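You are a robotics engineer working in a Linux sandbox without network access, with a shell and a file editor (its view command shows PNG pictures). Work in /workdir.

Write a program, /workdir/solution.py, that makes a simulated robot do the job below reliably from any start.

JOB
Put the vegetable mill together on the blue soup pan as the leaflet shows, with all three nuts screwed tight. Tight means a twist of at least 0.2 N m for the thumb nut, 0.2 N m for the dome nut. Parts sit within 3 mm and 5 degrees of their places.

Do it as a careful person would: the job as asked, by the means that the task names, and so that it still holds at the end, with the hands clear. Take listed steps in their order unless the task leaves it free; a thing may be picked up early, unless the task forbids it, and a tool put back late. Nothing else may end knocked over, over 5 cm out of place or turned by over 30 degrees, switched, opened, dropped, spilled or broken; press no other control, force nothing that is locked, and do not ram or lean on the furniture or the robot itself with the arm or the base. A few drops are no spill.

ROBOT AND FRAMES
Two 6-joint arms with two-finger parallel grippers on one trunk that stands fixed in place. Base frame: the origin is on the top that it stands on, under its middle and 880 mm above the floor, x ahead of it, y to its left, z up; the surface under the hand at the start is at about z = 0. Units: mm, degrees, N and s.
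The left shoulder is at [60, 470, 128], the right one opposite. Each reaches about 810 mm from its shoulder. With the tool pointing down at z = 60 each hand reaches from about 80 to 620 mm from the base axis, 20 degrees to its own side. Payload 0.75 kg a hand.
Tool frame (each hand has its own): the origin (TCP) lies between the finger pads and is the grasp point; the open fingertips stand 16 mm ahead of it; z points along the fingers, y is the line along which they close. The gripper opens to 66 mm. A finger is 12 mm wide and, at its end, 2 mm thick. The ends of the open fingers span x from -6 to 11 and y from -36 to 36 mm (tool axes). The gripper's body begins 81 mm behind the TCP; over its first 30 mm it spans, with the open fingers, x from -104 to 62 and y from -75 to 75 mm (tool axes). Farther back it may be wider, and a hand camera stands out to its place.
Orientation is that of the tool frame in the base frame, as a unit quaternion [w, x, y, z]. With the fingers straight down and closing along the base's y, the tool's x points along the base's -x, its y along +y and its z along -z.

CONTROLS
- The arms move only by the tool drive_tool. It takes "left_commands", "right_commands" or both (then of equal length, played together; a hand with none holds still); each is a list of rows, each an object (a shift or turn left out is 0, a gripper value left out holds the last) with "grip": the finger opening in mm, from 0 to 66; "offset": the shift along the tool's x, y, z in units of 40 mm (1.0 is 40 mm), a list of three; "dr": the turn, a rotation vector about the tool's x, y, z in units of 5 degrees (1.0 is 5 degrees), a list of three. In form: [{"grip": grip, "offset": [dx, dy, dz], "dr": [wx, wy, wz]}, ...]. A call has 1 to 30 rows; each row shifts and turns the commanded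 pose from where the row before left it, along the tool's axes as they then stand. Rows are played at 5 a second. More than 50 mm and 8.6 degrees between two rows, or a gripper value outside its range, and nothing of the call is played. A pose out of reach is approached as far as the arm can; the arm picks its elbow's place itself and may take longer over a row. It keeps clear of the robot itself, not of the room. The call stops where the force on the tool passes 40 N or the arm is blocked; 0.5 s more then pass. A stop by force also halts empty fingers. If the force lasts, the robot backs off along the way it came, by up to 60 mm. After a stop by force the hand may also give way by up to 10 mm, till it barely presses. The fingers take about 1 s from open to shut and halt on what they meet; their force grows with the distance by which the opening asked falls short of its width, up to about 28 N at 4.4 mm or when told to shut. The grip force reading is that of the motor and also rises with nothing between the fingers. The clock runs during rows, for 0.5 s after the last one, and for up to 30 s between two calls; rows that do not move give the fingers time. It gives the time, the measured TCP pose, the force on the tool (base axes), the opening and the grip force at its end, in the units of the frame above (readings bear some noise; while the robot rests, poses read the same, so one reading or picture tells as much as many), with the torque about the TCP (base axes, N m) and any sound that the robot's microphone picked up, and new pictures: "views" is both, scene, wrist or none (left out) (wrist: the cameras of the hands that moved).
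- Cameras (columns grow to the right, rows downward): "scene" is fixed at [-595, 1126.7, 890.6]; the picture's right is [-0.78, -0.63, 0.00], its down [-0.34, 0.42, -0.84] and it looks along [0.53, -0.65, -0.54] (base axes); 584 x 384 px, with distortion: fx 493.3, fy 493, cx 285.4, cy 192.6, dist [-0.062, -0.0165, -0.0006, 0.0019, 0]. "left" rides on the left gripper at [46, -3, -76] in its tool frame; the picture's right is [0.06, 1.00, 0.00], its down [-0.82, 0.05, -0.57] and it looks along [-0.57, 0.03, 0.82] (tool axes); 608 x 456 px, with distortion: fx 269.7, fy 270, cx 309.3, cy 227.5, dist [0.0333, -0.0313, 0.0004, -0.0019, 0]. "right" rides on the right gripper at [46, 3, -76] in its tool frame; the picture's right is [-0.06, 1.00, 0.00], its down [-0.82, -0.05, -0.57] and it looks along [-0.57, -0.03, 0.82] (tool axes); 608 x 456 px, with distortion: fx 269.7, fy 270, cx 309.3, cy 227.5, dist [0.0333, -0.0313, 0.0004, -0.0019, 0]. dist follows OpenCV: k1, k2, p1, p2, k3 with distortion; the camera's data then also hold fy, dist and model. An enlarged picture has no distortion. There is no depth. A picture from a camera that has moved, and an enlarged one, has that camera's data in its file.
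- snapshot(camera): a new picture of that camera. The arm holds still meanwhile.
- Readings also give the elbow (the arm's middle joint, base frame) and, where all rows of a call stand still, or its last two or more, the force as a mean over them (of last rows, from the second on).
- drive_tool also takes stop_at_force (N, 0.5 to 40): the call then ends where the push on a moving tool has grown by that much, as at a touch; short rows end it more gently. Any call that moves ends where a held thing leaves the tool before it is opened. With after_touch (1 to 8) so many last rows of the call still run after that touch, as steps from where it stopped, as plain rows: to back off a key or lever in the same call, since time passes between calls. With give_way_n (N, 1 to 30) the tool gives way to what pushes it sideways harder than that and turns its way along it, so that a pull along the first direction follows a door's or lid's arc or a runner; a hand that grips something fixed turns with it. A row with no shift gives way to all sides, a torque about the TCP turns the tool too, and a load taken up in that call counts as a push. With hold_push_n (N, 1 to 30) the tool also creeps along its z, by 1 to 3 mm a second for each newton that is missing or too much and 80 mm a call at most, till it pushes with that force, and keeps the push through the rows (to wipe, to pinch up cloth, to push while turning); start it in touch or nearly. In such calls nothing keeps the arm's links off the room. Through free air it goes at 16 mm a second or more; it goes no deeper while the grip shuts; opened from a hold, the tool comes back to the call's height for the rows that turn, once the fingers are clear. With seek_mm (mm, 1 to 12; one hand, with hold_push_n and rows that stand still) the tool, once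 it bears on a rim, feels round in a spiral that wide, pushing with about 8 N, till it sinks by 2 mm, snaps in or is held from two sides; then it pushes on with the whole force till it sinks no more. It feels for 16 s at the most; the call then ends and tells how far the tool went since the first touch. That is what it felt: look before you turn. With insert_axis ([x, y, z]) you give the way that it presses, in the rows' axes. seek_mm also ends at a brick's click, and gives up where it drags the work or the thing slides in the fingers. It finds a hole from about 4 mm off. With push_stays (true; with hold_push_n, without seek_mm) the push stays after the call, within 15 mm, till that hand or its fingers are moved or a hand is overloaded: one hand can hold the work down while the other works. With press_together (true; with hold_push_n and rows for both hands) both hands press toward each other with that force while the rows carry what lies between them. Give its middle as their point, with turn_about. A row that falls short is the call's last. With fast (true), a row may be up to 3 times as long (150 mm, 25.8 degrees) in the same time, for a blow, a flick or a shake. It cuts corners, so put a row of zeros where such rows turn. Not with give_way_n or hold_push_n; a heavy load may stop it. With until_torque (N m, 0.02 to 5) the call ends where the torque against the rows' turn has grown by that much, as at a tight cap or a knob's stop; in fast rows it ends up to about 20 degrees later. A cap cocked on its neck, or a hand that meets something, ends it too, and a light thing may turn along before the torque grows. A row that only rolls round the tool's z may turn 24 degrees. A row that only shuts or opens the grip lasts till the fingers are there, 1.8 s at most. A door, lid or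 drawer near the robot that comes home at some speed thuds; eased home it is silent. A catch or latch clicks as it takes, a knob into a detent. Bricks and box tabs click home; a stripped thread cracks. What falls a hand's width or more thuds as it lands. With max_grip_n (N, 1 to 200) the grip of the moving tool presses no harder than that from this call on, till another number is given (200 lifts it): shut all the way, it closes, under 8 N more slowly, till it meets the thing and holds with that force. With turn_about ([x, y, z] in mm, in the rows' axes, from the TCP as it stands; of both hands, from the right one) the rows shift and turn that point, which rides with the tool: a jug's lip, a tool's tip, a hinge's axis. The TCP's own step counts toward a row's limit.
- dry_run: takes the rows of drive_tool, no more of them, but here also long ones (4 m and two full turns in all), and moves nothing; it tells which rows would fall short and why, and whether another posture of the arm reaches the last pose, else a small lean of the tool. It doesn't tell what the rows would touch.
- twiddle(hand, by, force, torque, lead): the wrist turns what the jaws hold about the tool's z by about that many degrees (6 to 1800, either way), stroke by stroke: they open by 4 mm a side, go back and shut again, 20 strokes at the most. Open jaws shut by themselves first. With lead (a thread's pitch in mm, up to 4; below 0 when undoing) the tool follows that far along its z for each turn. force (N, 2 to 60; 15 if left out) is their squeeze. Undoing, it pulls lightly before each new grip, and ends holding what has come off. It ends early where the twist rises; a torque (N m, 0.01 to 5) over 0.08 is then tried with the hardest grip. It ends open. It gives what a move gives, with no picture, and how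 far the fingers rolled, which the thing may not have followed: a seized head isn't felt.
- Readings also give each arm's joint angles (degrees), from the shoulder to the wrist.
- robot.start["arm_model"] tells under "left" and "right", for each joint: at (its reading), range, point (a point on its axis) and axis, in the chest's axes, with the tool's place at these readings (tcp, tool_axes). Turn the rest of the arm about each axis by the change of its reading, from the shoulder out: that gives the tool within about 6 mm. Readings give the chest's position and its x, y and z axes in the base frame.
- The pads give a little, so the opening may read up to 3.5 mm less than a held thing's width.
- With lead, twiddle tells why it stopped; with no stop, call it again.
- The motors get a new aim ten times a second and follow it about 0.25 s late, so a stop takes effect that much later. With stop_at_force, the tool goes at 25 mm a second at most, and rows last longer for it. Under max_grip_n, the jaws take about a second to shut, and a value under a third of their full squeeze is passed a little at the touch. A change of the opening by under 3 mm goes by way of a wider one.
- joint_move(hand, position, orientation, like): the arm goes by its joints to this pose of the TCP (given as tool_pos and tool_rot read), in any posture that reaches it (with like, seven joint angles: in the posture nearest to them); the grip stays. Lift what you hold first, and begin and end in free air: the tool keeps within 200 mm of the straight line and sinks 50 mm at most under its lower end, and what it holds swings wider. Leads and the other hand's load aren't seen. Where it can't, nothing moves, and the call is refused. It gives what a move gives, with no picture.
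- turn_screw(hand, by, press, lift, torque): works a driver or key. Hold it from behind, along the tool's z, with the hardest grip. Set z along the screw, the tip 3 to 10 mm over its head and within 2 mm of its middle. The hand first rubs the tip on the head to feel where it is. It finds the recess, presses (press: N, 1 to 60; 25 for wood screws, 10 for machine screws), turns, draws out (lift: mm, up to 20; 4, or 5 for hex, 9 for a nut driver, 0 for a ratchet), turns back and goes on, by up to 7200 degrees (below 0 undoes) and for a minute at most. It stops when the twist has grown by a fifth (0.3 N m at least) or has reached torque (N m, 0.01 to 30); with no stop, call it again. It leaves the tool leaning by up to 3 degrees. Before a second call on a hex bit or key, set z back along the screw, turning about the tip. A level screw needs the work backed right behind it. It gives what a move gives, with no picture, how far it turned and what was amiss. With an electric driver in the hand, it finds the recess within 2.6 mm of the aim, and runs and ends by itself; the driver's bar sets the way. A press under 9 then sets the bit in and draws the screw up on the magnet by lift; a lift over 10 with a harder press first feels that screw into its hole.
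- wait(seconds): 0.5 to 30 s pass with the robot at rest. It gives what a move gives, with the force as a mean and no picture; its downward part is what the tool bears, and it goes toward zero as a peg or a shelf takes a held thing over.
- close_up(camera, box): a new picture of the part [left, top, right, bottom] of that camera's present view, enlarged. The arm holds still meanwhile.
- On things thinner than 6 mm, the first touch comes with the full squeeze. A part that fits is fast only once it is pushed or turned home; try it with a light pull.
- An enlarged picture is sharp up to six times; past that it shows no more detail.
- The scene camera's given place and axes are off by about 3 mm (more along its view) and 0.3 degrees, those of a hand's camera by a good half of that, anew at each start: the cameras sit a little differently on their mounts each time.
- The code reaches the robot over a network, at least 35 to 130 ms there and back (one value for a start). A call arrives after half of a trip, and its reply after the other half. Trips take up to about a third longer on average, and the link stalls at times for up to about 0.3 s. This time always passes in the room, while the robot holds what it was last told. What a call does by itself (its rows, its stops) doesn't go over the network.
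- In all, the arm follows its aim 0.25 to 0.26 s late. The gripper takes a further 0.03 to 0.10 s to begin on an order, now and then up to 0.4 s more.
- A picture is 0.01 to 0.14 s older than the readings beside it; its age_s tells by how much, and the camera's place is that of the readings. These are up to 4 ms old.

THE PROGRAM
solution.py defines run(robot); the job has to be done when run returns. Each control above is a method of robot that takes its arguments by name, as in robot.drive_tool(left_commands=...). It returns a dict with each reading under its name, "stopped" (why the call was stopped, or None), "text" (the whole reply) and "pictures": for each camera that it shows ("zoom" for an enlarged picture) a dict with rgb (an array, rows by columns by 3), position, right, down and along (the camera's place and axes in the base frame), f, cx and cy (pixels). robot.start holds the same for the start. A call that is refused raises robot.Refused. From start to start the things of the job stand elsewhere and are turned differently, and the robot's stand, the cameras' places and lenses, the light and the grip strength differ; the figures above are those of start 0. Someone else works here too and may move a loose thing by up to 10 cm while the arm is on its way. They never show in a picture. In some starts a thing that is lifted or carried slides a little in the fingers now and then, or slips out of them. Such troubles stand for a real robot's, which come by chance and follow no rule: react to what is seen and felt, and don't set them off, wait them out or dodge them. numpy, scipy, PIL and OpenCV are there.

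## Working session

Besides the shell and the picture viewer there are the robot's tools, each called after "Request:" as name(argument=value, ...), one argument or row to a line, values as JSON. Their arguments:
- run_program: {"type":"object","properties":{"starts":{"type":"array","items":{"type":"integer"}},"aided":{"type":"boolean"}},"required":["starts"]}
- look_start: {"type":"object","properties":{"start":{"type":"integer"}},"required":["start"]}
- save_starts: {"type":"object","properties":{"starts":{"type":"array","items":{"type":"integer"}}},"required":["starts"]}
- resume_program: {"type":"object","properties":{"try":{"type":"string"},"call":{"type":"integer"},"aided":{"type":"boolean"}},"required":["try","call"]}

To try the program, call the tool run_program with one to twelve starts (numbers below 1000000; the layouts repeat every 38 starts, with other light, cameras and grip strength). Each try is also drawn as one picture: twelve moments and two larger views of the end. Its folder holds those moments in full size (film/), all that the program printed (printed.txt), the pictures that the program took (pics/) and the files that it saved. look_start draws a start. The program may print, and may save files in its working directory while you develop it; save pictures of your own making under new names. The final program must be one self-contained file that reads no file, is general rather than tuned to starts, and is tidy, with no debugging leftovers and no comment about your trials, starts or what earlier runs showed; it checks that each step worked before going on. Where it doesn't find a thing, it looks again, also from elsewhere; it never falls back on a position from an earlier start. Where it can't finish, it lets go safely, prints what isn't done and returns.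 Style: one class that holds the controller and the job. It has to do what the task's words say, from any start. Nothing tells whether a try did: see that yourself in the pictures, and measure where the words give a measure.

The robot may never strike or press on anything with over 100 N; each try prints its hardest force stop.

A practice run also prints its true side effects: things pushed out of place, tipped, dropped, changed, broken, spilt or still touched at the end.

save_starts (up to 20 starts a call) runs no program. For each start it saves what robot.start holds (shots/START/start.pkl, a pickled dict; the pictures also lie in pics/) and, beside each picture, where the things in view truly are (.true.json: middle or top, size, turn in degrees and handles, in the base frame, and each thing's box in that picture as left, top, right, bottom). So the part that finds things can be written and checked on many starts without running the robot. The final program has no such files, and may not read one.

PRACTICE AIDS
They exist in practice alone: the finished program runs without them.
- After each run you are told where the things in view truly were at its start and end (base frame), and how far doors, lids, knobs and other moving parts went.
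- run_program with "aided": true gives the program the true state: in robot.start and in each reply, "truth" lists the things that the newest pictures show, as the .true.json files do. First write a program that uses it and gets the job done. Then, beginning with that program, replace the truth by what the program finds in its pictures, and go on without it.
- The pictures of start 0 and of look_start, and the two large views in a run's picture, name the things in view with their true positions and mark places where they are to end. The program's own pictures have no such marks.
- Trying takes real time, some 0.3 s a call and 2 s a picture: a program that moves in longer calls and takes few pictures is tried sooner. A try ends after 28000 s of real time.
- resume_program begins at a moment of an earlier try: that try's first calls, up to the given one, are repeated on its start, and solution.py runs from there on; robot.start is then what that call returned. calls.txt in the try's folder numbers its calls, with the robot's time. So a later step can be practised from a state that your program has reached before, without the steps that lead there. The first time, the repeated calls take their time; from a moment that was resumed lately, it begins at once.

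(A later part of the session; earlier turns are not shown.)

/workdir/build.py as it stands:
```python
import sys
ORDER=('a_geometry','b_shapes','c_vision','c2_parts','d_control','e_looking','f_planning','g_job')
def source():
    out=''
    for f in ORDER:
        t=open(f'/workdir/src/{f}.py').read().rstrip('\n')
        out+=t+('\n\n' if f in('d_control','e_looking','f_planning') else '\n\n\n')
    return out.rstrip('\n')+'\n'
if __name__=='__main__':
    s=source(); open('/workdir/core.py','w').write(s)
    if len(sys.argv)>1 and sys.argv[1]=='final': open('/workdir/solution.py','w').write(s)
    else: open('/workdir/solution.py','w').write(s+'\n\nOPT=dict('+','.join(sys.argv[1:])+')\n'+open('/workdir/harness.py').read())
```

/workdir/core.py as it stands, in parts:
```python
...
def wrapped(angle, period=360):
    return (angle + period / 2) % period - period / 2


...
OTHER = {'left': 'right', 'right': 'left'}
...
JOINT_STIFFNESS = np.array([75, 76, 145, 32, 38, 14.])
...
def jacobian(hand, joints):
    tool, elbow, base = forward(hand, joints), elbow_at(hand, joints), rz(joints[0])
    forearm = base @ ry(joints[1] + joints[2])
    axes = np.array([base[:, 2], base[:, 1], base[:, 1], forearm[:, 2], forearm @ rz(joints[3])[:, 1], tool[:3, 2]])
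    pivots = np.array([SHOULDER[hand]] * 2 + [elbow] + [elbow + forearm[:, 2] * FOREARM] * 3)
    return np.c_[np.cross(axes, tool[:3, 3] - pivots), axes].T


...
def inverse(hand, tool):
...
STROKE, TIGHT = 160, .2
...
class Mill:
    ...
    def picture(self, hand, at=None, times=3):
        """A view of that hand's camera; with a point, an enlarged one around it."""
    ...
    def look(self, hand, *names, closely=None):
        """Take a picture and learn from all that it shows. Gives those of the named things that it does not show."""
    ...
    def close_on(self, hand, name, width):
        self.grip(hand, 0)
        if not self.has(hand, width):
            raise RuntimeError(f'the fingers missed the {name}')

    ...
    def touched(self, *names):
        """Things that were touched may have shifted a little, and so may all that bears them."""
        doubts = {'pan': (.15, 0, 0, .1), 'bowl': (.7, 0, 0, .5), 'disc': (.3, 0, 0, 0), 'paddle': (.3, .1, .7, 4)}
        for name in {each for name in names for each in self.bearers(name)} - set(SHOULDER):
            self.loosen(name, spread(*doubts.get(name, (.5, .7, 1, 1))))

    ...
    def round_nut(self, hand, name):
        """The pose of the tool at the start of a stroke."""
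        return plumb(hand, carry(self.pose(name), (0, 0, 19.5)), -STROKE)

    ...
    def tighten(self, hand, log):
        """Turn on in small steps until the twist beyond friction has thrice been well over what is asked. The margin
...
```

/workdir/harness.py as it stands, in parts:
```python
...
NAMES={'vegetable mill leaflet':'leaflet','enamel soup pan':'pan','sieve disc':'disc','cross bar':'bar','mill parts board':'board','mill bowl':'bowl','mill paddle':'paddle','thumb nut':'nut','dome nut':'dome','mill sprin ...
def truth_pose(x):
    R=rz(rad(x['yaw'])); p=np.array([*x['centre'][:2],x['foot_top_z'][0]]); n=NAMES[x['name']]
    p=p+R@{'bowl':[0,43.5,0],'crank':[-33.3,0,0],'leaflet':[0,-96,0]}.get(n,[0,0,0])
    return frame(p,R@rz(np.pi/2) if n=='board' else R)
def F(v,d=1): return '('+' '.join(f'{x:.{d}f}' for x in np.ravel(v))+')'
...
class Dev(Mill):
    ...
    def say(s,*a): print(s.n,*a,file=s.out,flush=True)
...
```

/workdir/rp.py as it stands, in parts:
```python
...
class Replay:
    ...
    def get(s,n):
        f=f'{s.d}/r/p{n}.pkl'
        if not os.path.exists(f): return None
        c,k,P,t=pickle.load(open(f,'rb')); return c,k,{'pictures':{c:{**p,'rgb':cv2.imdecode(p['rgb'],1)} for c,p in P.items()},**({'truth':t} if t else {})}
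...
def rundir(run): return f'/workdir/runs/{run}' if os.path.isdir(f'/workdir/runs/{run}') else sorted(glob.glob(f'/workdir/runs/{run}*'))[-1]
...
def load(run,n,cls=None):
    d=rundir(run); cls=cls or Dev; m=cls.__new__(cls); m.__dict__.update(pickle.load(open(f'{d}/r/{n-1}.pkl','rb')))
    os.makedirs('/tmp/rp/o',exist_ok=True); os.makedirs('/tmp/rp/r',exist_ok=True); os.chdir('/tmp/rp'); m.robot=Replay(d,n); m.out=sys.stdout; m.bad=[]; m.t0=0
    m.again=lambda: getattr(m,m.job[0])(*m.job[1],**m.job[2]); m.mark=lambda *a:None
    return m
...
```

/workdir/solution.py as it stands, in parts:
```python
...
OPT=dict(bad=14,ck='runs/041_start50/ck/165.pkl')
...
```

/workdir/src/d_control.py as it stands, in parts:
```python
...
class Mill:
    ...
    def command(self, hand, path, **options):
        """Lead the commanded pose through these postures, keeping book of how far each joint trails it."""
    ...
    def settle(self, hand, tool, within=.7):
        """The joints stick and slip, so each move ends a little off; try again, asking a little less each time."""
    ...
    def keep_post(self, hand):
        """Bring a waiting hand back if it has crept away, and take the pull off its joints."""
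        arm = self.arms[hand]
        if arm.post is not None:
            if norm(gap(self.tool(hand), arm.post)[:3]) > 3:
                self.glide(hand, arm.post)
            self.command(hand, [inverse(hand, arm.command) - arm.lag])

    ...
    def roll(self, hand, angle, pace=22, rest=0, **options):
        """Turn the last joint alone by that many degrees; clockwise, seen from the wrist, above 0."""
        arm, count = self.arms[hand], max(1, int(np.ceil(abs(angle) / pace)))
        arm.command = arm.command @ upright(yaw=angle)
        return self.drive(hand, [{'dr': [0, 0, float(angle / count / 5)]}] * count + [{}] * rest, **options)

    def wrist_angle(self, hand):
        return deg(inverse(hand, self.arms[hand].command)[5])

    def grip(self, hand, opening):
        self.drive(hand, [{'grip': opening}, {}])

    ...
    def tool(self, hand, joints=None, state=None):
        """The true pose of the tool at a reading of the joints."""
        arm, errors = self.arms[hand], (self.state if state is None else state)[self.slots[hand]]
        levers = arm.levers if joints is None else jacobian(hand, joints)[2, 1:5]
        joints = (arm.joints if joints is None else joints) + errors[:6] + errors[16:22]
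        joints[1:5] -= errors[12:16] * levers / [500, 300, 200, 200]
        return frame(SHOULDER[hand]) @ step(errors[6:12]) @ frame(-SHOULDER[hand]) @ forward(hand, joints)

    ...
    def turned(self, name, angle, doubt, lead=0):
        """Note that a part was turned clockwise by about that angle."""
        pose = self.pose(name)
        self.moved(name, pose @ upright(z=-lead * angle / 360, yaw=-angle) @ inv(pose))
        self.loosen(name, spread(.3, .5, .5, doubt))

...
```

```bash
cd /workdir; cat > t_off.py <<'E'
from rp import *
import re
for run in sys.argv[1:]:
    d=rundir(run); out=[]
    for n in sorted(int(re.findall(r'p(\d+)',f)[-1]) for f in glob.glob(d+'/r/p*.pkl')):
        t=pickle.load(open(f'{d}/r/p{n}.pkl','rb'))[3] or []; T={NAMES.get(x['name']):x for x in t}
        if all(k in T for k in('crank','paddle','dome')) and T['crank']['foot_top_z'][0]>140 and T['dome']['foot_top_z'][0]>140:
            s='%d/%d/t%d'%(wrapped(T['crank']['yaw']-T['paddle']['yaw'],90),T['dome']['foot_top_z'][0],T['crank']['tilt'])
            if not out or out[-1][1]!=s: out.append((n,s))
    print(run,' '.join(f'{n}:{s}' for n,s in out))
E
python3 t_off.py 042_start50 038_start1 038_start2 038_start5 039_start2; awk '/STEP fasten dome/{on=1} /STEP align/{on=0} on' runs/042_start50/out.txt | grep -v " settle \| route \| way \|cmp\|roll 4" | cut -c1-130 | sed -n 1,60p
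```

```text
042_start50 675:0/211/t6 678:0/188/t6 686:0/175/t5 690:0/175/t6 703:2/175/t5 717:0/175/t7 745:0/175/t6 753:0/174/t6 760:0/173/t7 769:0/172/t7 778:0/171/t5 785:3/170/t3 808:6/169/t1 817:6/169/t2 839:6/169/t1 889:7/169/t1 891:6/169/t1
038_start1 805:-1/217/t5 807:-1/189/t5 808:-1/188/t5 814:-1/175/t5 846:2/175/t3 855:2/174/t4 863:3/173/t4 873:3/172/t3 881:3/171/t4 889:4/170/t3 905:6/169/t1 943:6/169/t2 954:6/169/t1 971:7/169/t1 997:6/169/t1 1003:7/169/t1 1032:6/169/t1 1034:7/169/t1 1122:6/169/t1 1190:7/169/t1
038_start2 666:-1/218/t7 669:-1/190/t7 677:-1/183/t7 680:-1/206/t7 682:-1/190/t7 690:0/175/t7 694:0/175/t8 723:0/174/t7 738:-1/173/t7 748:0/172/t7 755:0/171/t5 763:3/170/t3 789:6/169/t0 801:6/169/t2 838:7/169/t1 865:6/169/t1
038_start5 576:0/215/t7 578:0/188/t7 587:0/175/t7 620:-1/174/t9 630:-1/174/t8 641:0/173/t8 648:0/172/t8 656:0/171/t6 664:3/170/t4 679:6/169/t1 716:7/169/t1 725:6/169/t1 733:6/207/t2 735:6/210/t2 739:7/210/t3 741:6/209/t3 745:7/209/t3 747:6/208/t3
039_start2 810:6/169/t2 836:6/169/t3 860:6/169/t2 866:6/169/t3 872:6/169/t1 900:7/169/t1 912:7/169/t2
630 STEP fasten dome try 0 clock 797 cpu 40
634   look 634 r boar:80 *dome:63
636   look 636 r *dome:61 boar:80
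638   look 638 r *dome:68
640   closed dome 23.6
642   look 642 r boar:74 *dome:74
642   INHAND dome (0.4 0.5 1.6 0.0 -0.3 0.1)
645   look 645 r *dome:77
647   look 647 r *dome:78
656   SINK (0.8 1.7 4.6 0.3 0.1 0.2) 11.9/2 9.6/2 8.0/2 4.7/7 4.7/6 4.5/7
657   look 657 r *dome:77
661   look 661 r *dome:64
665   look 665 l boar:79 *dome:72
667   look 667 l boar:75 *dome:74
669   look 669 l boar:70 *dome:75
671   closed dome 23.5
673   look 673 l boar:85 *dome:79
673   INHAND dome (-0.0 0.0 0.9 0.4 0.0 -0.1)
675   look 675 l bowl:76 cran:83 boar:78 *padd:80 *dome:78 bar:79
679   look 678 l bowl:78 boar:81 cran:82 *padd:89 *dome:76 bar:78
679   look 679 l *dome:79 *padd:92
685   SINK (-0.4 0.4 -0.9 -0.1 -0.1 0.0) 4.6/3 3.3/4 0.6/3 -0.9/5
686   look 686 l bowl:77 padd:89 boar:83 cran:83 *dome:72
690   look 690 l bowl:77 padd:88 boar:83 *dome:73 bar:80 cran:66 nut2:79
690   seated dome True (0.1 0.2 7.0 1.1 0.6 -1.8)
693   look 693 l bowl:74 cran:57 padd:89 *dome:66 bar:67 nut1:81
695   look 695 l bowl:74 cran:61 padd:91 *dome:66 bar:75
697   look 697 l cran:67 bowl:77 padd:91 *dome:70 bar:77
699   closed dome 23.9
700   roll 224  q 61 twist -0.02
703   look 703 l *cran:73 padd:97 bowl:70 dome:67 nut2:84 bar:89 boar:85 leaf:70
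707   look 707 l bowl:75 cran:80 padd:90 *dome:62 bar:75
709   look 709 l bowl:77 cran:77 padd:87 *dome:61 bar:73
711   look 711 l cran:77 bowl:77 padd:87 *dome:65 bar:73
713   closed dome 23.8
714   roll 18  q -143 twist 0.03
717   look 717 l *cran:77 padd:88 bowl:64 dome:62 nut1:80 bar:75
722   look 722 r *cran:70 padd:85 bowl:79 nut1:88 dome:62 bar:73 pan:60
724   look 724 r *cran:69 padd:90 bowl:73 dome:64 nut1:85 bar:76 pan:61
726   look 726 r *cran:67 padd:89 bowl:77 dome:60 nut1:81 bar:76 pan:68
729   post (0.2 0.8 -0.0 0.2 0.1 -0.1) (0.5 0.6 -0.0 0.2 0.2 -0.3)
733   look 733 l bowl:69 cran:66 padd:82 bar:72 *dome:57
735   look 735 l cran:62 bowl:69 padd:83 *dome:61 bar:66
737   look 737 l cran:66 bowl:72 *dome:62 bar:72 padd:84 nut1:81
740   post (0.8 0.8 1.6 0.4 -0.3 -0.1) (0.9 0.8 1.7 0.3 -0.3 -0.1)
741   closed dome 23.8
742   roll 322  q 160 twist 0.07
745   look 745 l *cran:65 padd:86 *bowl:72 *dome:61 bar:75 nut1:83
748   post (1.4 0.2 2.7 0.4 -0.3 -0.1) (0.6 -0.5 -0.4 -0.1 0.0 -0.3)
749   closed dome 24.3
750   roll 323  q 160 twist 0.04
753   look 753 l *cran:69 padd:86 *bowl:69 *dome:69 bar:74 nut1:84
755   post (0.6 -0.2 1.6 0.2 -0.0 -0.1) (0.6 -0.3 1.7 0.3 0.0 -0.2)
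756   closed dome 24.6
757   roll 322  q 159 twist -0.01
760   look 760 l *cran:75 padd:83 *bowl:71 *dome:69 bar:78 nut1:81
764   post (1.2 -0.4 2.9 0.3 -0.0 -0.0) (1.1 -1.2 0.8 -0.2 -0.1 -0.4)
765   closed dome 24.8
766   roll 323  q 160 twist 0.04
769   look 769 l *cran:68 padd:87 *bowl:73 *dome:70 bar:78 nut1:83
```

```bash
cd /workdir; ls runs/042_start50/r | grep -v p | head -0; ls runs/042_start50/r/76[0-9].pkl runs/042_start50/r/75[0-9].pkl; sed -n '759,770p' runs/042_start50/calls.txt; cat > xp.py <<'E'
hand='left'; name='dome'; arm=m.arms[hand]; log=m.nuts[name]; FORCE=OPT.get('f',12)
def tr():
    T={NAMES.get(x['name']):x for x in m.truth}
    return 'TR off %d z %d tilt %d dome %d padd %d bowl %s'%(wrapped(T['crank']['yaw']-T['paddle']['yaw'],90),T['dome']['foot_top_z'][0],T['crank']['tilt'],T['dome']['yaw'],T['paddle']['yaw'],F(truth_pose(T['bowl'])[:2,3],0))
def peek(tag): m.picture(hand); m.__dict__.pop('views',None); m.say(tr(),tag,'F',F(m.f_left),'z %.1f'%m.tool(hand)[2,3])
def push(force):
    dq=jacobian(hand,arm.joints)[2]/1000*-force/JOINT_STIFFNESS
    m.command(hand,[inverse(hand,arm.command)+dq])
m.look(hand,name,'bowl','crank'); m.say(tr())
for k in range(7):
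    m.settle(hand,m.round_nut(hand,name),1); m.keep_post(OTHER[hand]); m.close_on(hand,name,25); start=deg(arm.joints[5]); peek('closed')
    if max(log.twists[-6:])>.15: snug=True
    else:
        push(FORCE); peek('pushed'); snug=m.roll(hand,STROKE-m.wrist_angle(hand),11.5,until_torque=.12); peek('rolled')
        if not snug: push(-FORCE)
    tight=snug and m.tighten(hand,log)
    m.grip(hand,38); m.turned(name,deg(arm.joints[5])-start,10,lead=1); m.touched('bowl','crank')
    m.roll(hand,-STROKE-m.wrist_angle(hand)); m.look(hand,name,'bowl','crank'); m.say(tr(),'open')
    if tight: break
E
python3 build.py "ck='runs/042_start50/r/768.pkl'" "xp='xp.py'"
```

```text
runs/042_start50/r/752.pkl
runs/042_start50/r/759.pkl
runs/042_start50/r/768.pkl
759 988.4 s drive_tool
760 988.4 s snapshot
761 989.6 s drive_tool
762 990.4 s drive_tool
763 991.2 s drive_tool
764 991.9 s drive_tool
765 993.5 s drive_tool
766 999.9 s drive_tool
767 1001.0 s drive_tool
768 1004.8 s drive_tool
769 1004.9 s snapshot
770 1006.2 s drive_tool
```

Request:
resume_program(
  try="042_start50",
  call=768,
  aided=true,
)

```text
start 50: the program ran to its end; ended at 1136 s after 120 calls; force stops 0; side effects: none; picture: runs/043_start50/film.png
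truly, at the start (base frame, mm): enamel soup pan middle [360.0, 120.0, 43.0], turned -90.0 degrees; mill bowl middle [376.0, 413.0, 47.0], turned -171.0 degrees; sieve disc middle [288.0, -80.0, 18.0], turned 90.0 degrees; mill paddle middle [432.0, -80.0, 62.0], turned 90.0 degrees; mill spring middle [475.0, -238.0, 29.0], turned 90.0 degrees; cross bar middle [360.0, -183.0, 25.0], turned 0.0 degrees; mill crank middle [267.0, -238.0, 34.0], turned -180.0 degrees; thumb nut middle [175.0, -134.0, 8.0], turned 106.0 degrees; thumb nut middle [60.0, -77.0, 8.0], turned 101.0 degrees; dome nut middle [336.0, -238.0, 19.0], turned 90.0 degrees; mill parts board middle [360.0, -138.0, 13.0], turned -90.0 degrees; switch middle [552.0, -332.0, 22.0], turned to -7.0 degrees (shut -7.0, open 7.0); vegetable mill leaflet middle [367.0, -498.0, 133.0], turned -95.0 degrees; lid middle [669.0, -320.0, 120.0], turned to -0.0 degrees (shut 0.0, open 88.0); switch middle [614.0, 142.0, 20.0], turned to -7.0 degrees (shut -7.0, open 7.0); reamer middle [670.0, -60.0, 171.0], turned to 0.0 degrees (shut 0.0, open 90.0)
truly, at the end (base frame, mm): enamel soup pan middle [338.0, 156.0, 43.0], turned -87.0 degrees; mill bowl middle [294.0, 158.0, 120.0], turned -94.0 degrees; sieve disc middle [338.0, 155.0, 85.0], turned 110.0 degrees; mill paddle middle [337.0, 154.0, 131.0], turned -135.0 degrees; mill spring middle [337.0, 155.0, 126.0], turned 44.0 degrees; cross bar middle [338.0, 154.0, 151.0], turned 86.0 degrees; mill crank middle [315.0, 128.0, 182.0], turned -132.0 degrees; thumb nut middle [346.0, 263.0, 163.0], turned 87.0 degrees; thumb nut middle [330.0, 47.0, 163.0], turned 145.0 degrees; dome nut middle [337.0, 153.0, 180.0], turned -148.0 degrees; mill parts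 board middle [360.0, -138.0, 13.0], turned -90.0 degrees; switch middle [614.0, 142.0, 20.0], turned to -7.0 degrees (shut -7.0, open 7.0); raclette pan middle [644.0, 214.0, 47.0], turned -90.0 degrees; third upper bench drawer from the left middle [163.0, -67.0, -126.0], slid to 0.0 (shut 0.0, open 405.0); reamer middle [670.0, -60.0, 171.0], turned to 0.0 degrees (shut 0.0, open 90.0); raclette grill middle [690.0, 270.0, 59.0], turned -90.0 degrees
truly, parts that move: switch turns from -7 (shut) to 7 (open) degrees: -7 at the start, -7 to -7 on the way, -7 at the end; lid turns from 0 (shut) to 88 (open) degrees: -0 at the start, -0 to -0 on the way, -0 at the end; switch turns from -7 (shut) to 7 (open) degrees: -7 at the start, -7 to -7 on the way, -7 at the end; reamer turns from 0 (shut) to 90 (open) degrees: 0 at the start, 0 to 0 on the way, 0 at the end; switch turns from -7 (shut) to 7 (open) degrees: -7 at the start, -7 to -7 on the way, -7 at the end; lever turns from 0 (shut) to 85 (open) degrees: 0.1 at the start, 0.1 to 0.1 on the way, 0.1 at the end; third upper bench drawer from the left slides from 0 (shut) to 405 (open) mm: 0 at the start, 0 to 0 on the way, 0 at the end; third lower bench drawer from the left slides from 0 (shut) to 405 (open) mm: -0 at the start, -0 to -0 on the way, -0 at the end
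```

```bash
cd /workdir; grep -v " settle \| route \| way \|cmp\|look\|post" runs/043_start50/out.txt | cut -c1-150 | awk '$2=="roll"&&$3==4{printf "%s ",$NF; next} {print}' | head -60
```

```text
769 TR off 0 z 172 tilt 7 dome 111 padd -130 bowl (337 157)
774   closed dome 24.8
775 TR off 0 z 172 tilt 6 dome 112 padd -129 bowl (337 157) closed F (3.6 -2.2 -0.4) z 194.9
777 TR off -1 z 172 tilt 6 dome 112 padd -129 bowl (337 157) pushed F (6.4 -3.3 26.8) z 194.3
778   roll 323  q 160 twist 0.02
779 TR off 1 z 171 tilt 5 dome 149 padd -130 bowl (337 157) rolled F (-0.3 1.8 16.4) z 192.7
783 TR off 0 z 171 tilt 6 dome 150 padd -130 bowl (337 157) open
788   closed dome 24.4
789 TR off 1 z 171 tilt 6 dome 151 padd -129 bowl (337 157) closed F (-4.6 5.9 -0.5) z 192.6
791 TR off 0 z 171 tilt 5 dome 143 padd -129 bowl (337 157) pushed F (-3.3 2.5 34.7) z 189.1
792   TEXT left joints allow a turn about the tool's z of: [200.0, -140.0] | stopped in row 13 (left hand): the torque grew by the amount asked; the c
792   roll 323 stop q -32 twist -0.08
793 TR off -1 z 171 tilt 5 dome 8 padd -128 bowl (337 156) rolled F (-2.9 4.4 -0.2) z 183.8
0.07 0.20 0.14 0.10 0.16 0.10 0.09 0.08 0.06 0.12 0.12 0.16 0.26 0.29 0.37 811 TR off 1 z 170 tilt 5 dome -49 padd -134 bowl (338 156) open
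817   closed dome 23.1
818 TR off 2 z 170 tilt 5 dome -45 padd -131 bowl (337 156) closed F (-0.8 1.1 4.7) z 188.7
0.02 0.01 0.04 0.04 0.08 0.03 0.04 0.05 0.06 0.05 0.07 0.07 0.08 0.03 0.02 836 TR off 2 z 170 tilt 4 dome -103 padd -131 bowl (337 155) open
840   closed dome 24.1
841 TR off 2 z 170 tilt 4 dome -101 padd -129 bowl (337 156) closed F (1.0 -0.7 -0.2) z 191.1
843 TR off 2 z 170 tilt 3 dome -95 padd -129 bowl (337 156) pushed F (1.7 0.8 19.2) z 188.6
844   roll 322  q 159 twist 0.06
845 TR off 2 z 169 tilt 0 dome -54 padd -131 bowl (337 156) rolled F (-1.0 0.2 16.2) z 186.9
849 TR off 2 z 169 tilt 1 dome -54 padd -131 bowl (337 156) open
852   closed dome 24.3
853 TR off 2 z 169 tilt 2 dome -54 padd -131 bowl (337 156) closed F (6.5 -5.4 0.1) z 189.0
855 TR off 3 z 169 tilt 0 dome -53 padd -130 bowl (337 155) pushed F (4.5 -1.8 24.8) z 188.3
856   TEXT left joints allow a turn about the tool's z of: [290.0, -50.0] | stopped in row 5 (left hand): the torque grew by the amount asked; the com
856   roll 322 stop q -119 twist -0.03
857 TR off 2 z 169 tilt 0 dome -89 padd -129 bowl (337 156) rolled F (-0.4 1.5 -0.4) z 186.1
0.12 0.15 0.15 0.12 0.18 0.18 0.22 0.20 0.21 0.20 0.19 0.26 0.22 0.25 0.17 875 TR off 3 z 169 tilt 0 dome -146 padd -134 bowl (337 155) open
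878   closed dome 23.6
879 TR off 3 z 170 tilt 0 dome -142 padd -131 bowl (337 155) closed F (1.7 -1.7 0.0) z 191.5
0.04 0.14 0.21 0.28 0.36 0.39 888 TR off 3 z 169 tilt 2 dome -148 padd -135 bowl (337 155) open
888 END clock 1136 cpu 4 
   bowl (0.6 -1.4 0.0 0.2 -0.0 -4.8) 
   disc (-0.4 -0.5 0.0 0.3 -0.1 0.4) 
   paddle (-0.4 -0.7 -0.5 -0.3 1.2 4.3) 
   spring (0.1 -0.2 0.0 -0.3 -0.0 -4.5) 
   bar (-1.0 0.0 -0.7 -1.2 0.0 0.0) 
   nut 1 (0.2 0.3 -0.1 -0.3 -0.3 1.0) 
   nut 2 (0.2 -0.3 -0.4 0.1 0.1 -0.3) 
   crank (-0.7 0.8 0.3 -0.6 -0.0 2.3) 
   dome (-1.2 -1.0 0.9 0.0 1.8 -5.5)
```

```bash
cd /workdir; wc -l src/*; cat src/g_job.py
```

```text
  157 src/a_geometry.py
  169 src/b_shapes.py
   98 src/c2_parts.py
  232 src/c_vision.py
  244 src/d_control.py
  260 src/e_looking.py
  263 src/f_planning.py
  350 src/g_job.py
 1773 total
    # ------------------------------------------------------------ handling

    def expect(self, hand, *names, closely=None):
        """Look, and give up the step if one of these things is not where it should be."""
        for name in self.look(hand, *names, closely=closely):
            if self.is_bare(name) and not self.holder(name) and not self.is_fixed(name):
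                self.forget(name)
            raise RuntimeError(f'the {name} is not where it was')

    def reach(self, hand, name, aim, opening):
        """Bring the open fingers to the pose that aim tells, looking at the thing on the way."""
        arm, planned = self.arms[hand], aim()
        self.withdraw(hand)
        self.grip(hand, opening)
        self.travel(hand, backed(planned, 50))
        for back in (22, 7, 0):
            self.expect(hand, name)
            change = gap(planned, aim())
            if norm(change[:3]) > 15 or deg(norm(change[3:])) > 20:
                raise RuntimeError(f'the {name} has moved')
            if not back:
                self.fit(arm.view, hand)
            arm.way_out, arm.wide = 45 - back, opening
            self.glide(hand, backed(aim(), back))
        self.settle(hand, aim())

    def close_on(self, hand, name, width):
        self.grip(hand, 0)
        if not self.has(hand, width):
            raise RuntimeError(f'the fingers missed the {name}')

    def has(self, hand, width):
        return max(width / 3, width - 4) < self.arms[hand].opening < width + 4

    def pick(self, hand, name, grasp):
        """Take a part. A round one may turn out to have another yaw than was thought; gives the difference."""
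        part, lever, yaw = PARTS[name], norm(grasp[:3, 3]), yaw_of(self.pose(name))

        def turn():
            return upright(yaw=(yaw_of(self.pose(name)) - yaw) * (len(LOOKS[name].yaws) == 1))

        def aim():
            return self.pose(name) @ inv(turn()) @ grasp

        self.reach(hand, name, aim, part.opening)
        if self.under_tips(aim()) < 2:
            self.sink(hand, aim())
        self.close_on(hand, name, part.width)
        self.put(name, hand, self.pose(name), spread(1 + lever / 40, 1 + lever / 40, 2, 2))
        self.withdraw(hand)
        self.expect(hand, name)
        return turn()

    def sink(self, hand, goal):
        """Lower the tool to a pose and a little beyond, until something bears it; then ease off."""
        tool, short = self.tool(hand), 0
        while (drop := min(2.5, tool[2, 3] - short - goal[2, 3] + 2)) > .5 and short < 3.2:
            miss = goal[:2, 3] - tool[:2, 3]
            miss *= norm(miss) > .6
            self.glide(hand, frame(tool[:3, 3] + (*(.5 * miss), -drop), goal[:3, :3]))
            before, tool = tool, self.tool(hand)
            short = .85 * short + drop - (before[2, 3] - tool[2, 3])
            goal = frame((*(-.25 * miss), 0)) @ goal
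        if short > 1:
            self.nudge(hand, (0, 0, short))

    def place(self, name, base, seat):
        """Lower a held part onto its seat, given in the frame of its base or of the counter, and let go of it there."""
        hand, (entry, rest) = self.holder(name), (PARTS[name].entry, PARTS[name].rest) if base else (6, 0)
        arm, names = self.arms[hand], [name, 'bowl' if base == 'disc' else base] if base else [name]
        aside = frame((*self.rng.normal(size=2) * min(1, .3 * self.setbacks), 0))

        def above(height):
            return aside @ lifted(self.pose(base) @ seat, height) @ self.pose_in(name, hand)

        broad = name in ('bowl', 'disc', 'paddle')
        heights = (70, 28, 8, 2) if broad and base else (28, 8, 2)
        self.travel(hand, above(entry + heights[0]))
        for height in heights[1:]:
            self.loosen(name, spread(.3, .3, .5, .5))
            self.expect(hand, *names, closely=self.pose(name)[:3, 3] if base and not broad and height == 2 else None)
            self.settle(hand, above(entry + height), .6 if height == 2 and base else 1 + height / 10)
        self.sink(hand, above(rest if base else -6))
        arm.way_out = max(20, above(entry + 20)[2, 3] - self.tool(hand)[2, 3])
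        self.touched(name, base)
        self.expect(hand, name)
        miss, firm = gap(seat, self.pose_in(base, name)), PARTS[name].firm if base else LOOKS[name].rest
        if base and miss[2] > rest + min(5 + entry / 25, (entry - rest) / 2):
            raise RuntimeError(f'the {name} does not go home')
        self.grip(hand, arm.wide)
        seat = seat @ upright(*miss[:2], miss[2] if rest else 0, deg(miss[5]))
        self.put(name, base, self.pose(base) @ seat, spread(1.5, *firm, 2))
        self.touched(base)
        arm.way_out = 45
        self.withdraw(hand)
        self.expect(hand, name)

    def touched(self, *names):
        """Things that were touched may have shifted a little, and so may all that bears them."""
        doubts = {'pan': (.15, 0, 0, .1), 'bowl': (.7, 0, 0, .5), 'disc': (.3, 0, 0, 0), 'paddle': (.3, .1, .7, 4)}
        for name in {each for name in names for each in self.bearers(name)} - set(SHOULDER):
            self.loosen(name, spread(*doubts.get(name, (.5, .7, 1, 1))))

    def off_seat(self, name):
        """The nearest seat of a part, and the step from there to where it is."""
        part = PARTS[name]
        misses = [(seat, gap(seat, self.pose_in(part.on, name))) for seat in part.seats]
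        return min(misses, key=lambda entry: norm(entry[1][:2]) + abs(deg(entry[1][5])))

    def seated(self, name):
        part, miss = PARTS[name], self.off_seat(name)[1]
        offs = norm(miss[:2]), deg(norm(miss[3:5])), abs(deg(miss[5]))
        return -3 < miss[2] < part.rest + 2.5 and all(off < most for off, most in zip(offs, part.play))

    def slide(self, name, goal, by, grasps, width, opening):
        """Shift a thing, gripped by this part of it, to a pose on what bears it, without lifting it."""
        base = self.things[name].on
        _, hand, grasp, _ = self.best_way(by, [(0, self.pose(base) @ goal @ self.pose_in(name, by))], grasps, opening, 10)
        if hand is None:
            raise RuntimeError(f'no hand can shift the {name}')
        self.reach(hand, by, lambda: self.pose(by) @ grasp, opening)
        self.close_on(hand, by, width)
        for _ in range(4):
            self.loosen(name, spread(1.5, 0, 0, 1.5))
            self.expect(hand, name)
            before, move = self.tool(hand), level(self.pose(base) @ goal) @ inv(level(self.pose(name)))
            miss = gap(goal, self.pose_in(base, name))
            if norm(miss[:2]) < .7 and abs(deg(miss[5])) < .7 or base is None and norm(miss[:2]) < 3:
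                break
            self.glide(hand, move @ before, 4)
            self.moved(name, level(self.tool(hand) @ inv(before) @ self.pose(name)) @ inv(level(self.pose(name))))
        self.touched(name)
        self.withdraw(hand)
        self.expect(hand, name)

    # ------------------------------------------------------------ nuts and crank

    def round_nut(self, hand, name):
        """The pose of the tool at the start of a stroke."""
        return plumb(hand, carry(self.pose(name), (0, 0, 19.5)), -STROKE)

    def screw(self, hand, name):
        """Run a nut down, stroke by stroke, until it is tight."""
        arm, log, watched = self.arms[hand], self.nuts[name], ('bowl', 'crank')[:1 + (name == 'dome')]
        others = self.pose(watched[-1])
        self.reach(hand, name, lambda: self.round_nut(hand, name), 38)
        for _ in range(14):
            self.keep_post(OTHER[hand])
            self.close_on(hand, name, PARTS[name].width)
            start = deg(arm.joints[5])
            snug = max(log.twists[-6:]) > .15 or self.roll(hand, STROKE - self.wrist_angle(hand), 11.5, until_torque=.12)
            tight = snug and self.tighten(hand, log)
            log.idle += [arm.twist] * (not snug)
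            self.grip(hand, 38)
            self.turned(name, deg(arm.joints[5]) - start, 10, lead=1)
            self.touched(*watched)
            self.loosen('bowl', spread(1, 0, 0, 4) * snug)
            if not tight:
                self.roll(hand, -STROKE - self.wrist_angle(hand))
            self.expect(hand, name, *watched)
            miss = self.off_seat(name)[1]
            if not self.is_fixed(name) and (norm(miss[:2]) > 5 or miss[2] > 12):
                self.done.remove(name)
                raise RuntimeError(f'the {name} has left its thread')
            if tight and (miss[2] < 2.5 or len(log.idle) > 5):
                return
            if tight or norm(self.off_seat('bowl')[1][:2]) > 5 or abs(deg(gap(others, self.pose(watched[-1]))[5])) > 25:
                break
            self.settle(hand, self.round_nut(hand, name), 1)
        raise RuntimeError(f'the {name} does not go down')

    def tighten(self, hand, log):
        """Turn on in small steps until the twist beyond friction has thrice been well over what is asked. The margin
        shrinks while the twist stops rising, since a weak grip slips over the nut's flutes."""
        for _ in range(15):
            if self.wrist_angle(hand) > STROKE + 4:
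                break
            self.roll(hand, 4, rest=2)
            log.twists.append(self.arms[hand].twist - np.median(log.idle))
            if sorted(log.twists)[-3] > max(TIGHT + .01, 1.7 * TIGHT - .006 * sum(twist > .17 for twist in log.twists)):
                return True
        return False

    def spin(self, yaw, within):
        """Turn the crank to this yaw in the bowl by its dome nut: clockwise, so that the nut only gets tighter."""
        for _ in range(12):
            angle = (yaw_of(self.pose_in('bowl', 'crank')) - yaw + within) % 360 - within
            if angle < within:
                return
            hand, angle = self.turner(self.pose('dome')[:3, 3])[1], min(angle - 8 * (angle > 20), 2 * STROKE)
            self.reach(hand, 'dome', lambda: self.round_nut(hand, 'dome'), 38)
            self.close_on(hand, 'dome', PARTS['dome'].width)
            self.roll(hand, angle, 8, until_torque=.25)
            self.turned('paddle', angle, 5)
            self.touched('dome')
            self.withdraw(hand)
            self.expect(hand, 'crank')
        raise RuntimeError('the crank does not turn')

    def hold_crank(self):
        """Set the second hand's fingers on either side of the knob, so that the paddle cannot turn with the nut."""
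        def options(yaws):
            return self.knob_hold(self.pose('paddle')[:3, 3], yaws, self.obstacles('crank'))

        least, _, yaw, _ = options(range(0, 360, 10))
        if options([yaw_of(self.pose('crank'))])[0] > least + 3:
            self.spin(yaw - yaw_of(self.pose('bowl')), 6)
        cost, hand, _, grasp = options([yaw_of(self.pose('crank'))])
        if cost == np.inf:
            raise RuntimeError('no hand reaches the knob')

        def aim():
            return upright(*self.pose('paddle')[:3, 3], yaw_of(self.pose('crank'))) @ grasp

        self.reach(hand, 'crank', aim, 56)
        self.arms[hand].post = aim()
        self.keep_post(hand)
        self.grip(hand, 27)

    # ------------------------------------------------------------ the steps of the job

    def get_bearings(self):
        for hand, arm in self.arms.items():
            self.follow(hand, through([arm.joints, raised(hand, arm.joints, 325)], 40))
        self.find(*LOOKS)
        self.need('board', 'pan', 'bowl')

    def bring_pan_near(self):
        """Draw the empty pan a little way if the hands could not do all the work where it stands."""
        self.need('pan')
        pan = self.pose('pan')
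        self.pan_home = pan[:3, 3] if self.pan_home is None else self.pan_home
        goals = [pan] + [frame(self.pan_home + rz(rad(way))[:, 0] * distance, pan[:3, :3])
                         for distance in (15, 30, 43) for way in range(0, 360, 20)]
        _, goal = cheapest([(min(self.ease_of(goal @ seat) for seat in PARTS['bowl'].seats)
                             + (goal is not pan) * 4 + norm(goal[:3, 3] - pan[:3, 3]) / 20, goal)
                            for goal, room in zip(goals, self.room_at('pan', goals)) if room > 7 or goal is pan])
        if goal is not pan:
            way = np.arctan2(*gap(pan, goal)[1::-1])
            sides = {angle: 3 * abs(np.sin(rad(angle) - way)) - np.cos(rad(angle) - way) + 1
                     for angle in range(0, 360, 10) if abs(wrapped(angle, 180)) >= 30}
            self.slide('pan', goal, 'pan', on_wall(85, 80, 0, sides), 4.5, 34)

    def install(self, name):
        """Bring a part to its seat; where one hand cannot, by way of a free place on the counter."""
        part = PARTS[name]
        for _ in range(8):
            self.need(name, part.on)
            if self.seated(name) and not self.holder(name):
                if self.things[name].on is None:
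                    self.put(name, part.on, self.pose(name), spread(1, 1, 1, 1))
                self.done += [name] * (name not in self.done)
                return
            hand, grasp, base, seat = self.next_move(name)
            if not self.holder(name):
                seat = seat @ self.pick(hand, name, grasp)
            self.place(name, base, seat)
        raise RuntimeError(f'the {name} does not stay on its seat')

    def fasten(self, name):
        if name not in self.done:
            self.install(name)
        if norm(self.off_seat('bowl')[1][:2]) > 4:
            self.centre_bowl()
        if name == 'dome':
            self.hold_crank()
        self.screw(self.turner(self.pose(name)[:3, 3])[1], name)
        self.free_hands()

    def align_crank(self):
        """The crank has some play on the paddle's square; share that between the two."""
        self.spin(np.clip(deg(self.off_seat('crank')[1][5]) / 2, -2.5, 2.5), 1.5)

    def fit_crank(self):
        """The paddle turns freely, so see first how its square stands."""
        if 'crank' not in self.done and not self.holder('crank'):
            self.loosen('paddle', spread(.3, .1, .7, 20))
            self.inspect('paddle', dots(range(20, 56, 5), 0, 26), dots(0, range(-55, -19, 5), 18))
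        self.install('crank')

    def centre_bowl(self):
        """See from the sides how the bowl sits on the pan, and shift it by its bar until it sits true."""
        for tolerance in np.arange(1.4, 2.3, .2):
            self.inspect('pan', circle(86, 6, 40), circle(88, 45, 40), dots((-115, 115), range(-15, 16, 10), 69), views=3)
            seat, miss = self.off_seat('bowl')
            if norm(miss[:2]) < tolerance and abs(deg(miss[5])) < 1.5 * tolerance:
                return
            self.slide('bowl', seat, 'bar', BESIDE_HUB, PARTS['bar'].width, PARTS['bar'].opening)
        raise RuntimeError('the bowl does not sit true on the pan')

    def free_hands(self):
        """Draw both hands out of the work; a part that has left the fingers has to be found anew."""
        for hand, arm in sorted(self.arms.items(), key=lambda entry: entry[1].post is not None):
            load = self.load(hand)
            if load and not self.has(hand, PARTS[load].width):
                self.forget(load)
            self.withdraw(hand)

    def attempt(self, action, *arguments):
        for self.setbacks in range(8):
            try:
                self.free_hands()
                return action(*arguments)
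            except RuntimeError as trouble:
                print(f'Setback: {trouble}.')
        raise RuntimeError('too many setbacks')

    def steps(self):
        return [('look round', self.get_bearings), ('bring the pan within reach', self.bring_pan_near),
                *[(f'put the {name} in place', self.install, name) for name in ('bowl', 'disc', 'paddle', 'spring', 'bar')],
                *[(f'screw thumb {name} tight', self.fasten, name) for name in NUTS],
                ('put the crank in place', self.fit_crank), ('screw the dome nut tight', self.fasten, 'dome'),
                ('turn the crank along the bar', self.align_crank), ('centre the bowl', self.centre_bowl)]

    def set_down(self, hand, name):
        """Lower a part where it is until something bears it, and let go."""
        if self.setbacks < 4:
            self.sink(hand, lifted(self.tool(hand), -5 - self.cloud(name)[:, 2].min()))
        self.grip(hand, PARTS[name].opening)
        self.put(name, None, self.pose(name), spread(3, 3, 3, 3))
        self.arms[hand].way_out = 45

    def leave(self):
        """Put down whatever is still held, and take both hands away."""
        for hand in SHOULDER:
            if name := self.load(hand):
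                seat = self.best_way(name, self.free_places(name, [hand]), (), PARTS[name].opening, 10)[3]
                if seat is not None and self.setbacks < 2:
                    self.place(name, None, seat)
                else:
                    self.set_down(hand, name)
        for hand in sorted(SHOULDER, key=lambda hand: self.arms[hand].parked):
            self.park(hand)

    def work(self):
        steps = self.steps()
        try:
            while steps:
                self.attempt(*steps[0][1:])
                steps.pop(0)
        except RuntimeError:
            print('Not done: ' + '; '.join(step[0] for step in steps) + '.')
        try:
            self.attempt(self.leave)
        except RuntimeError:
            print('Not done: take the hands away.')


def run(robot):
    Mill(robot).work()
```

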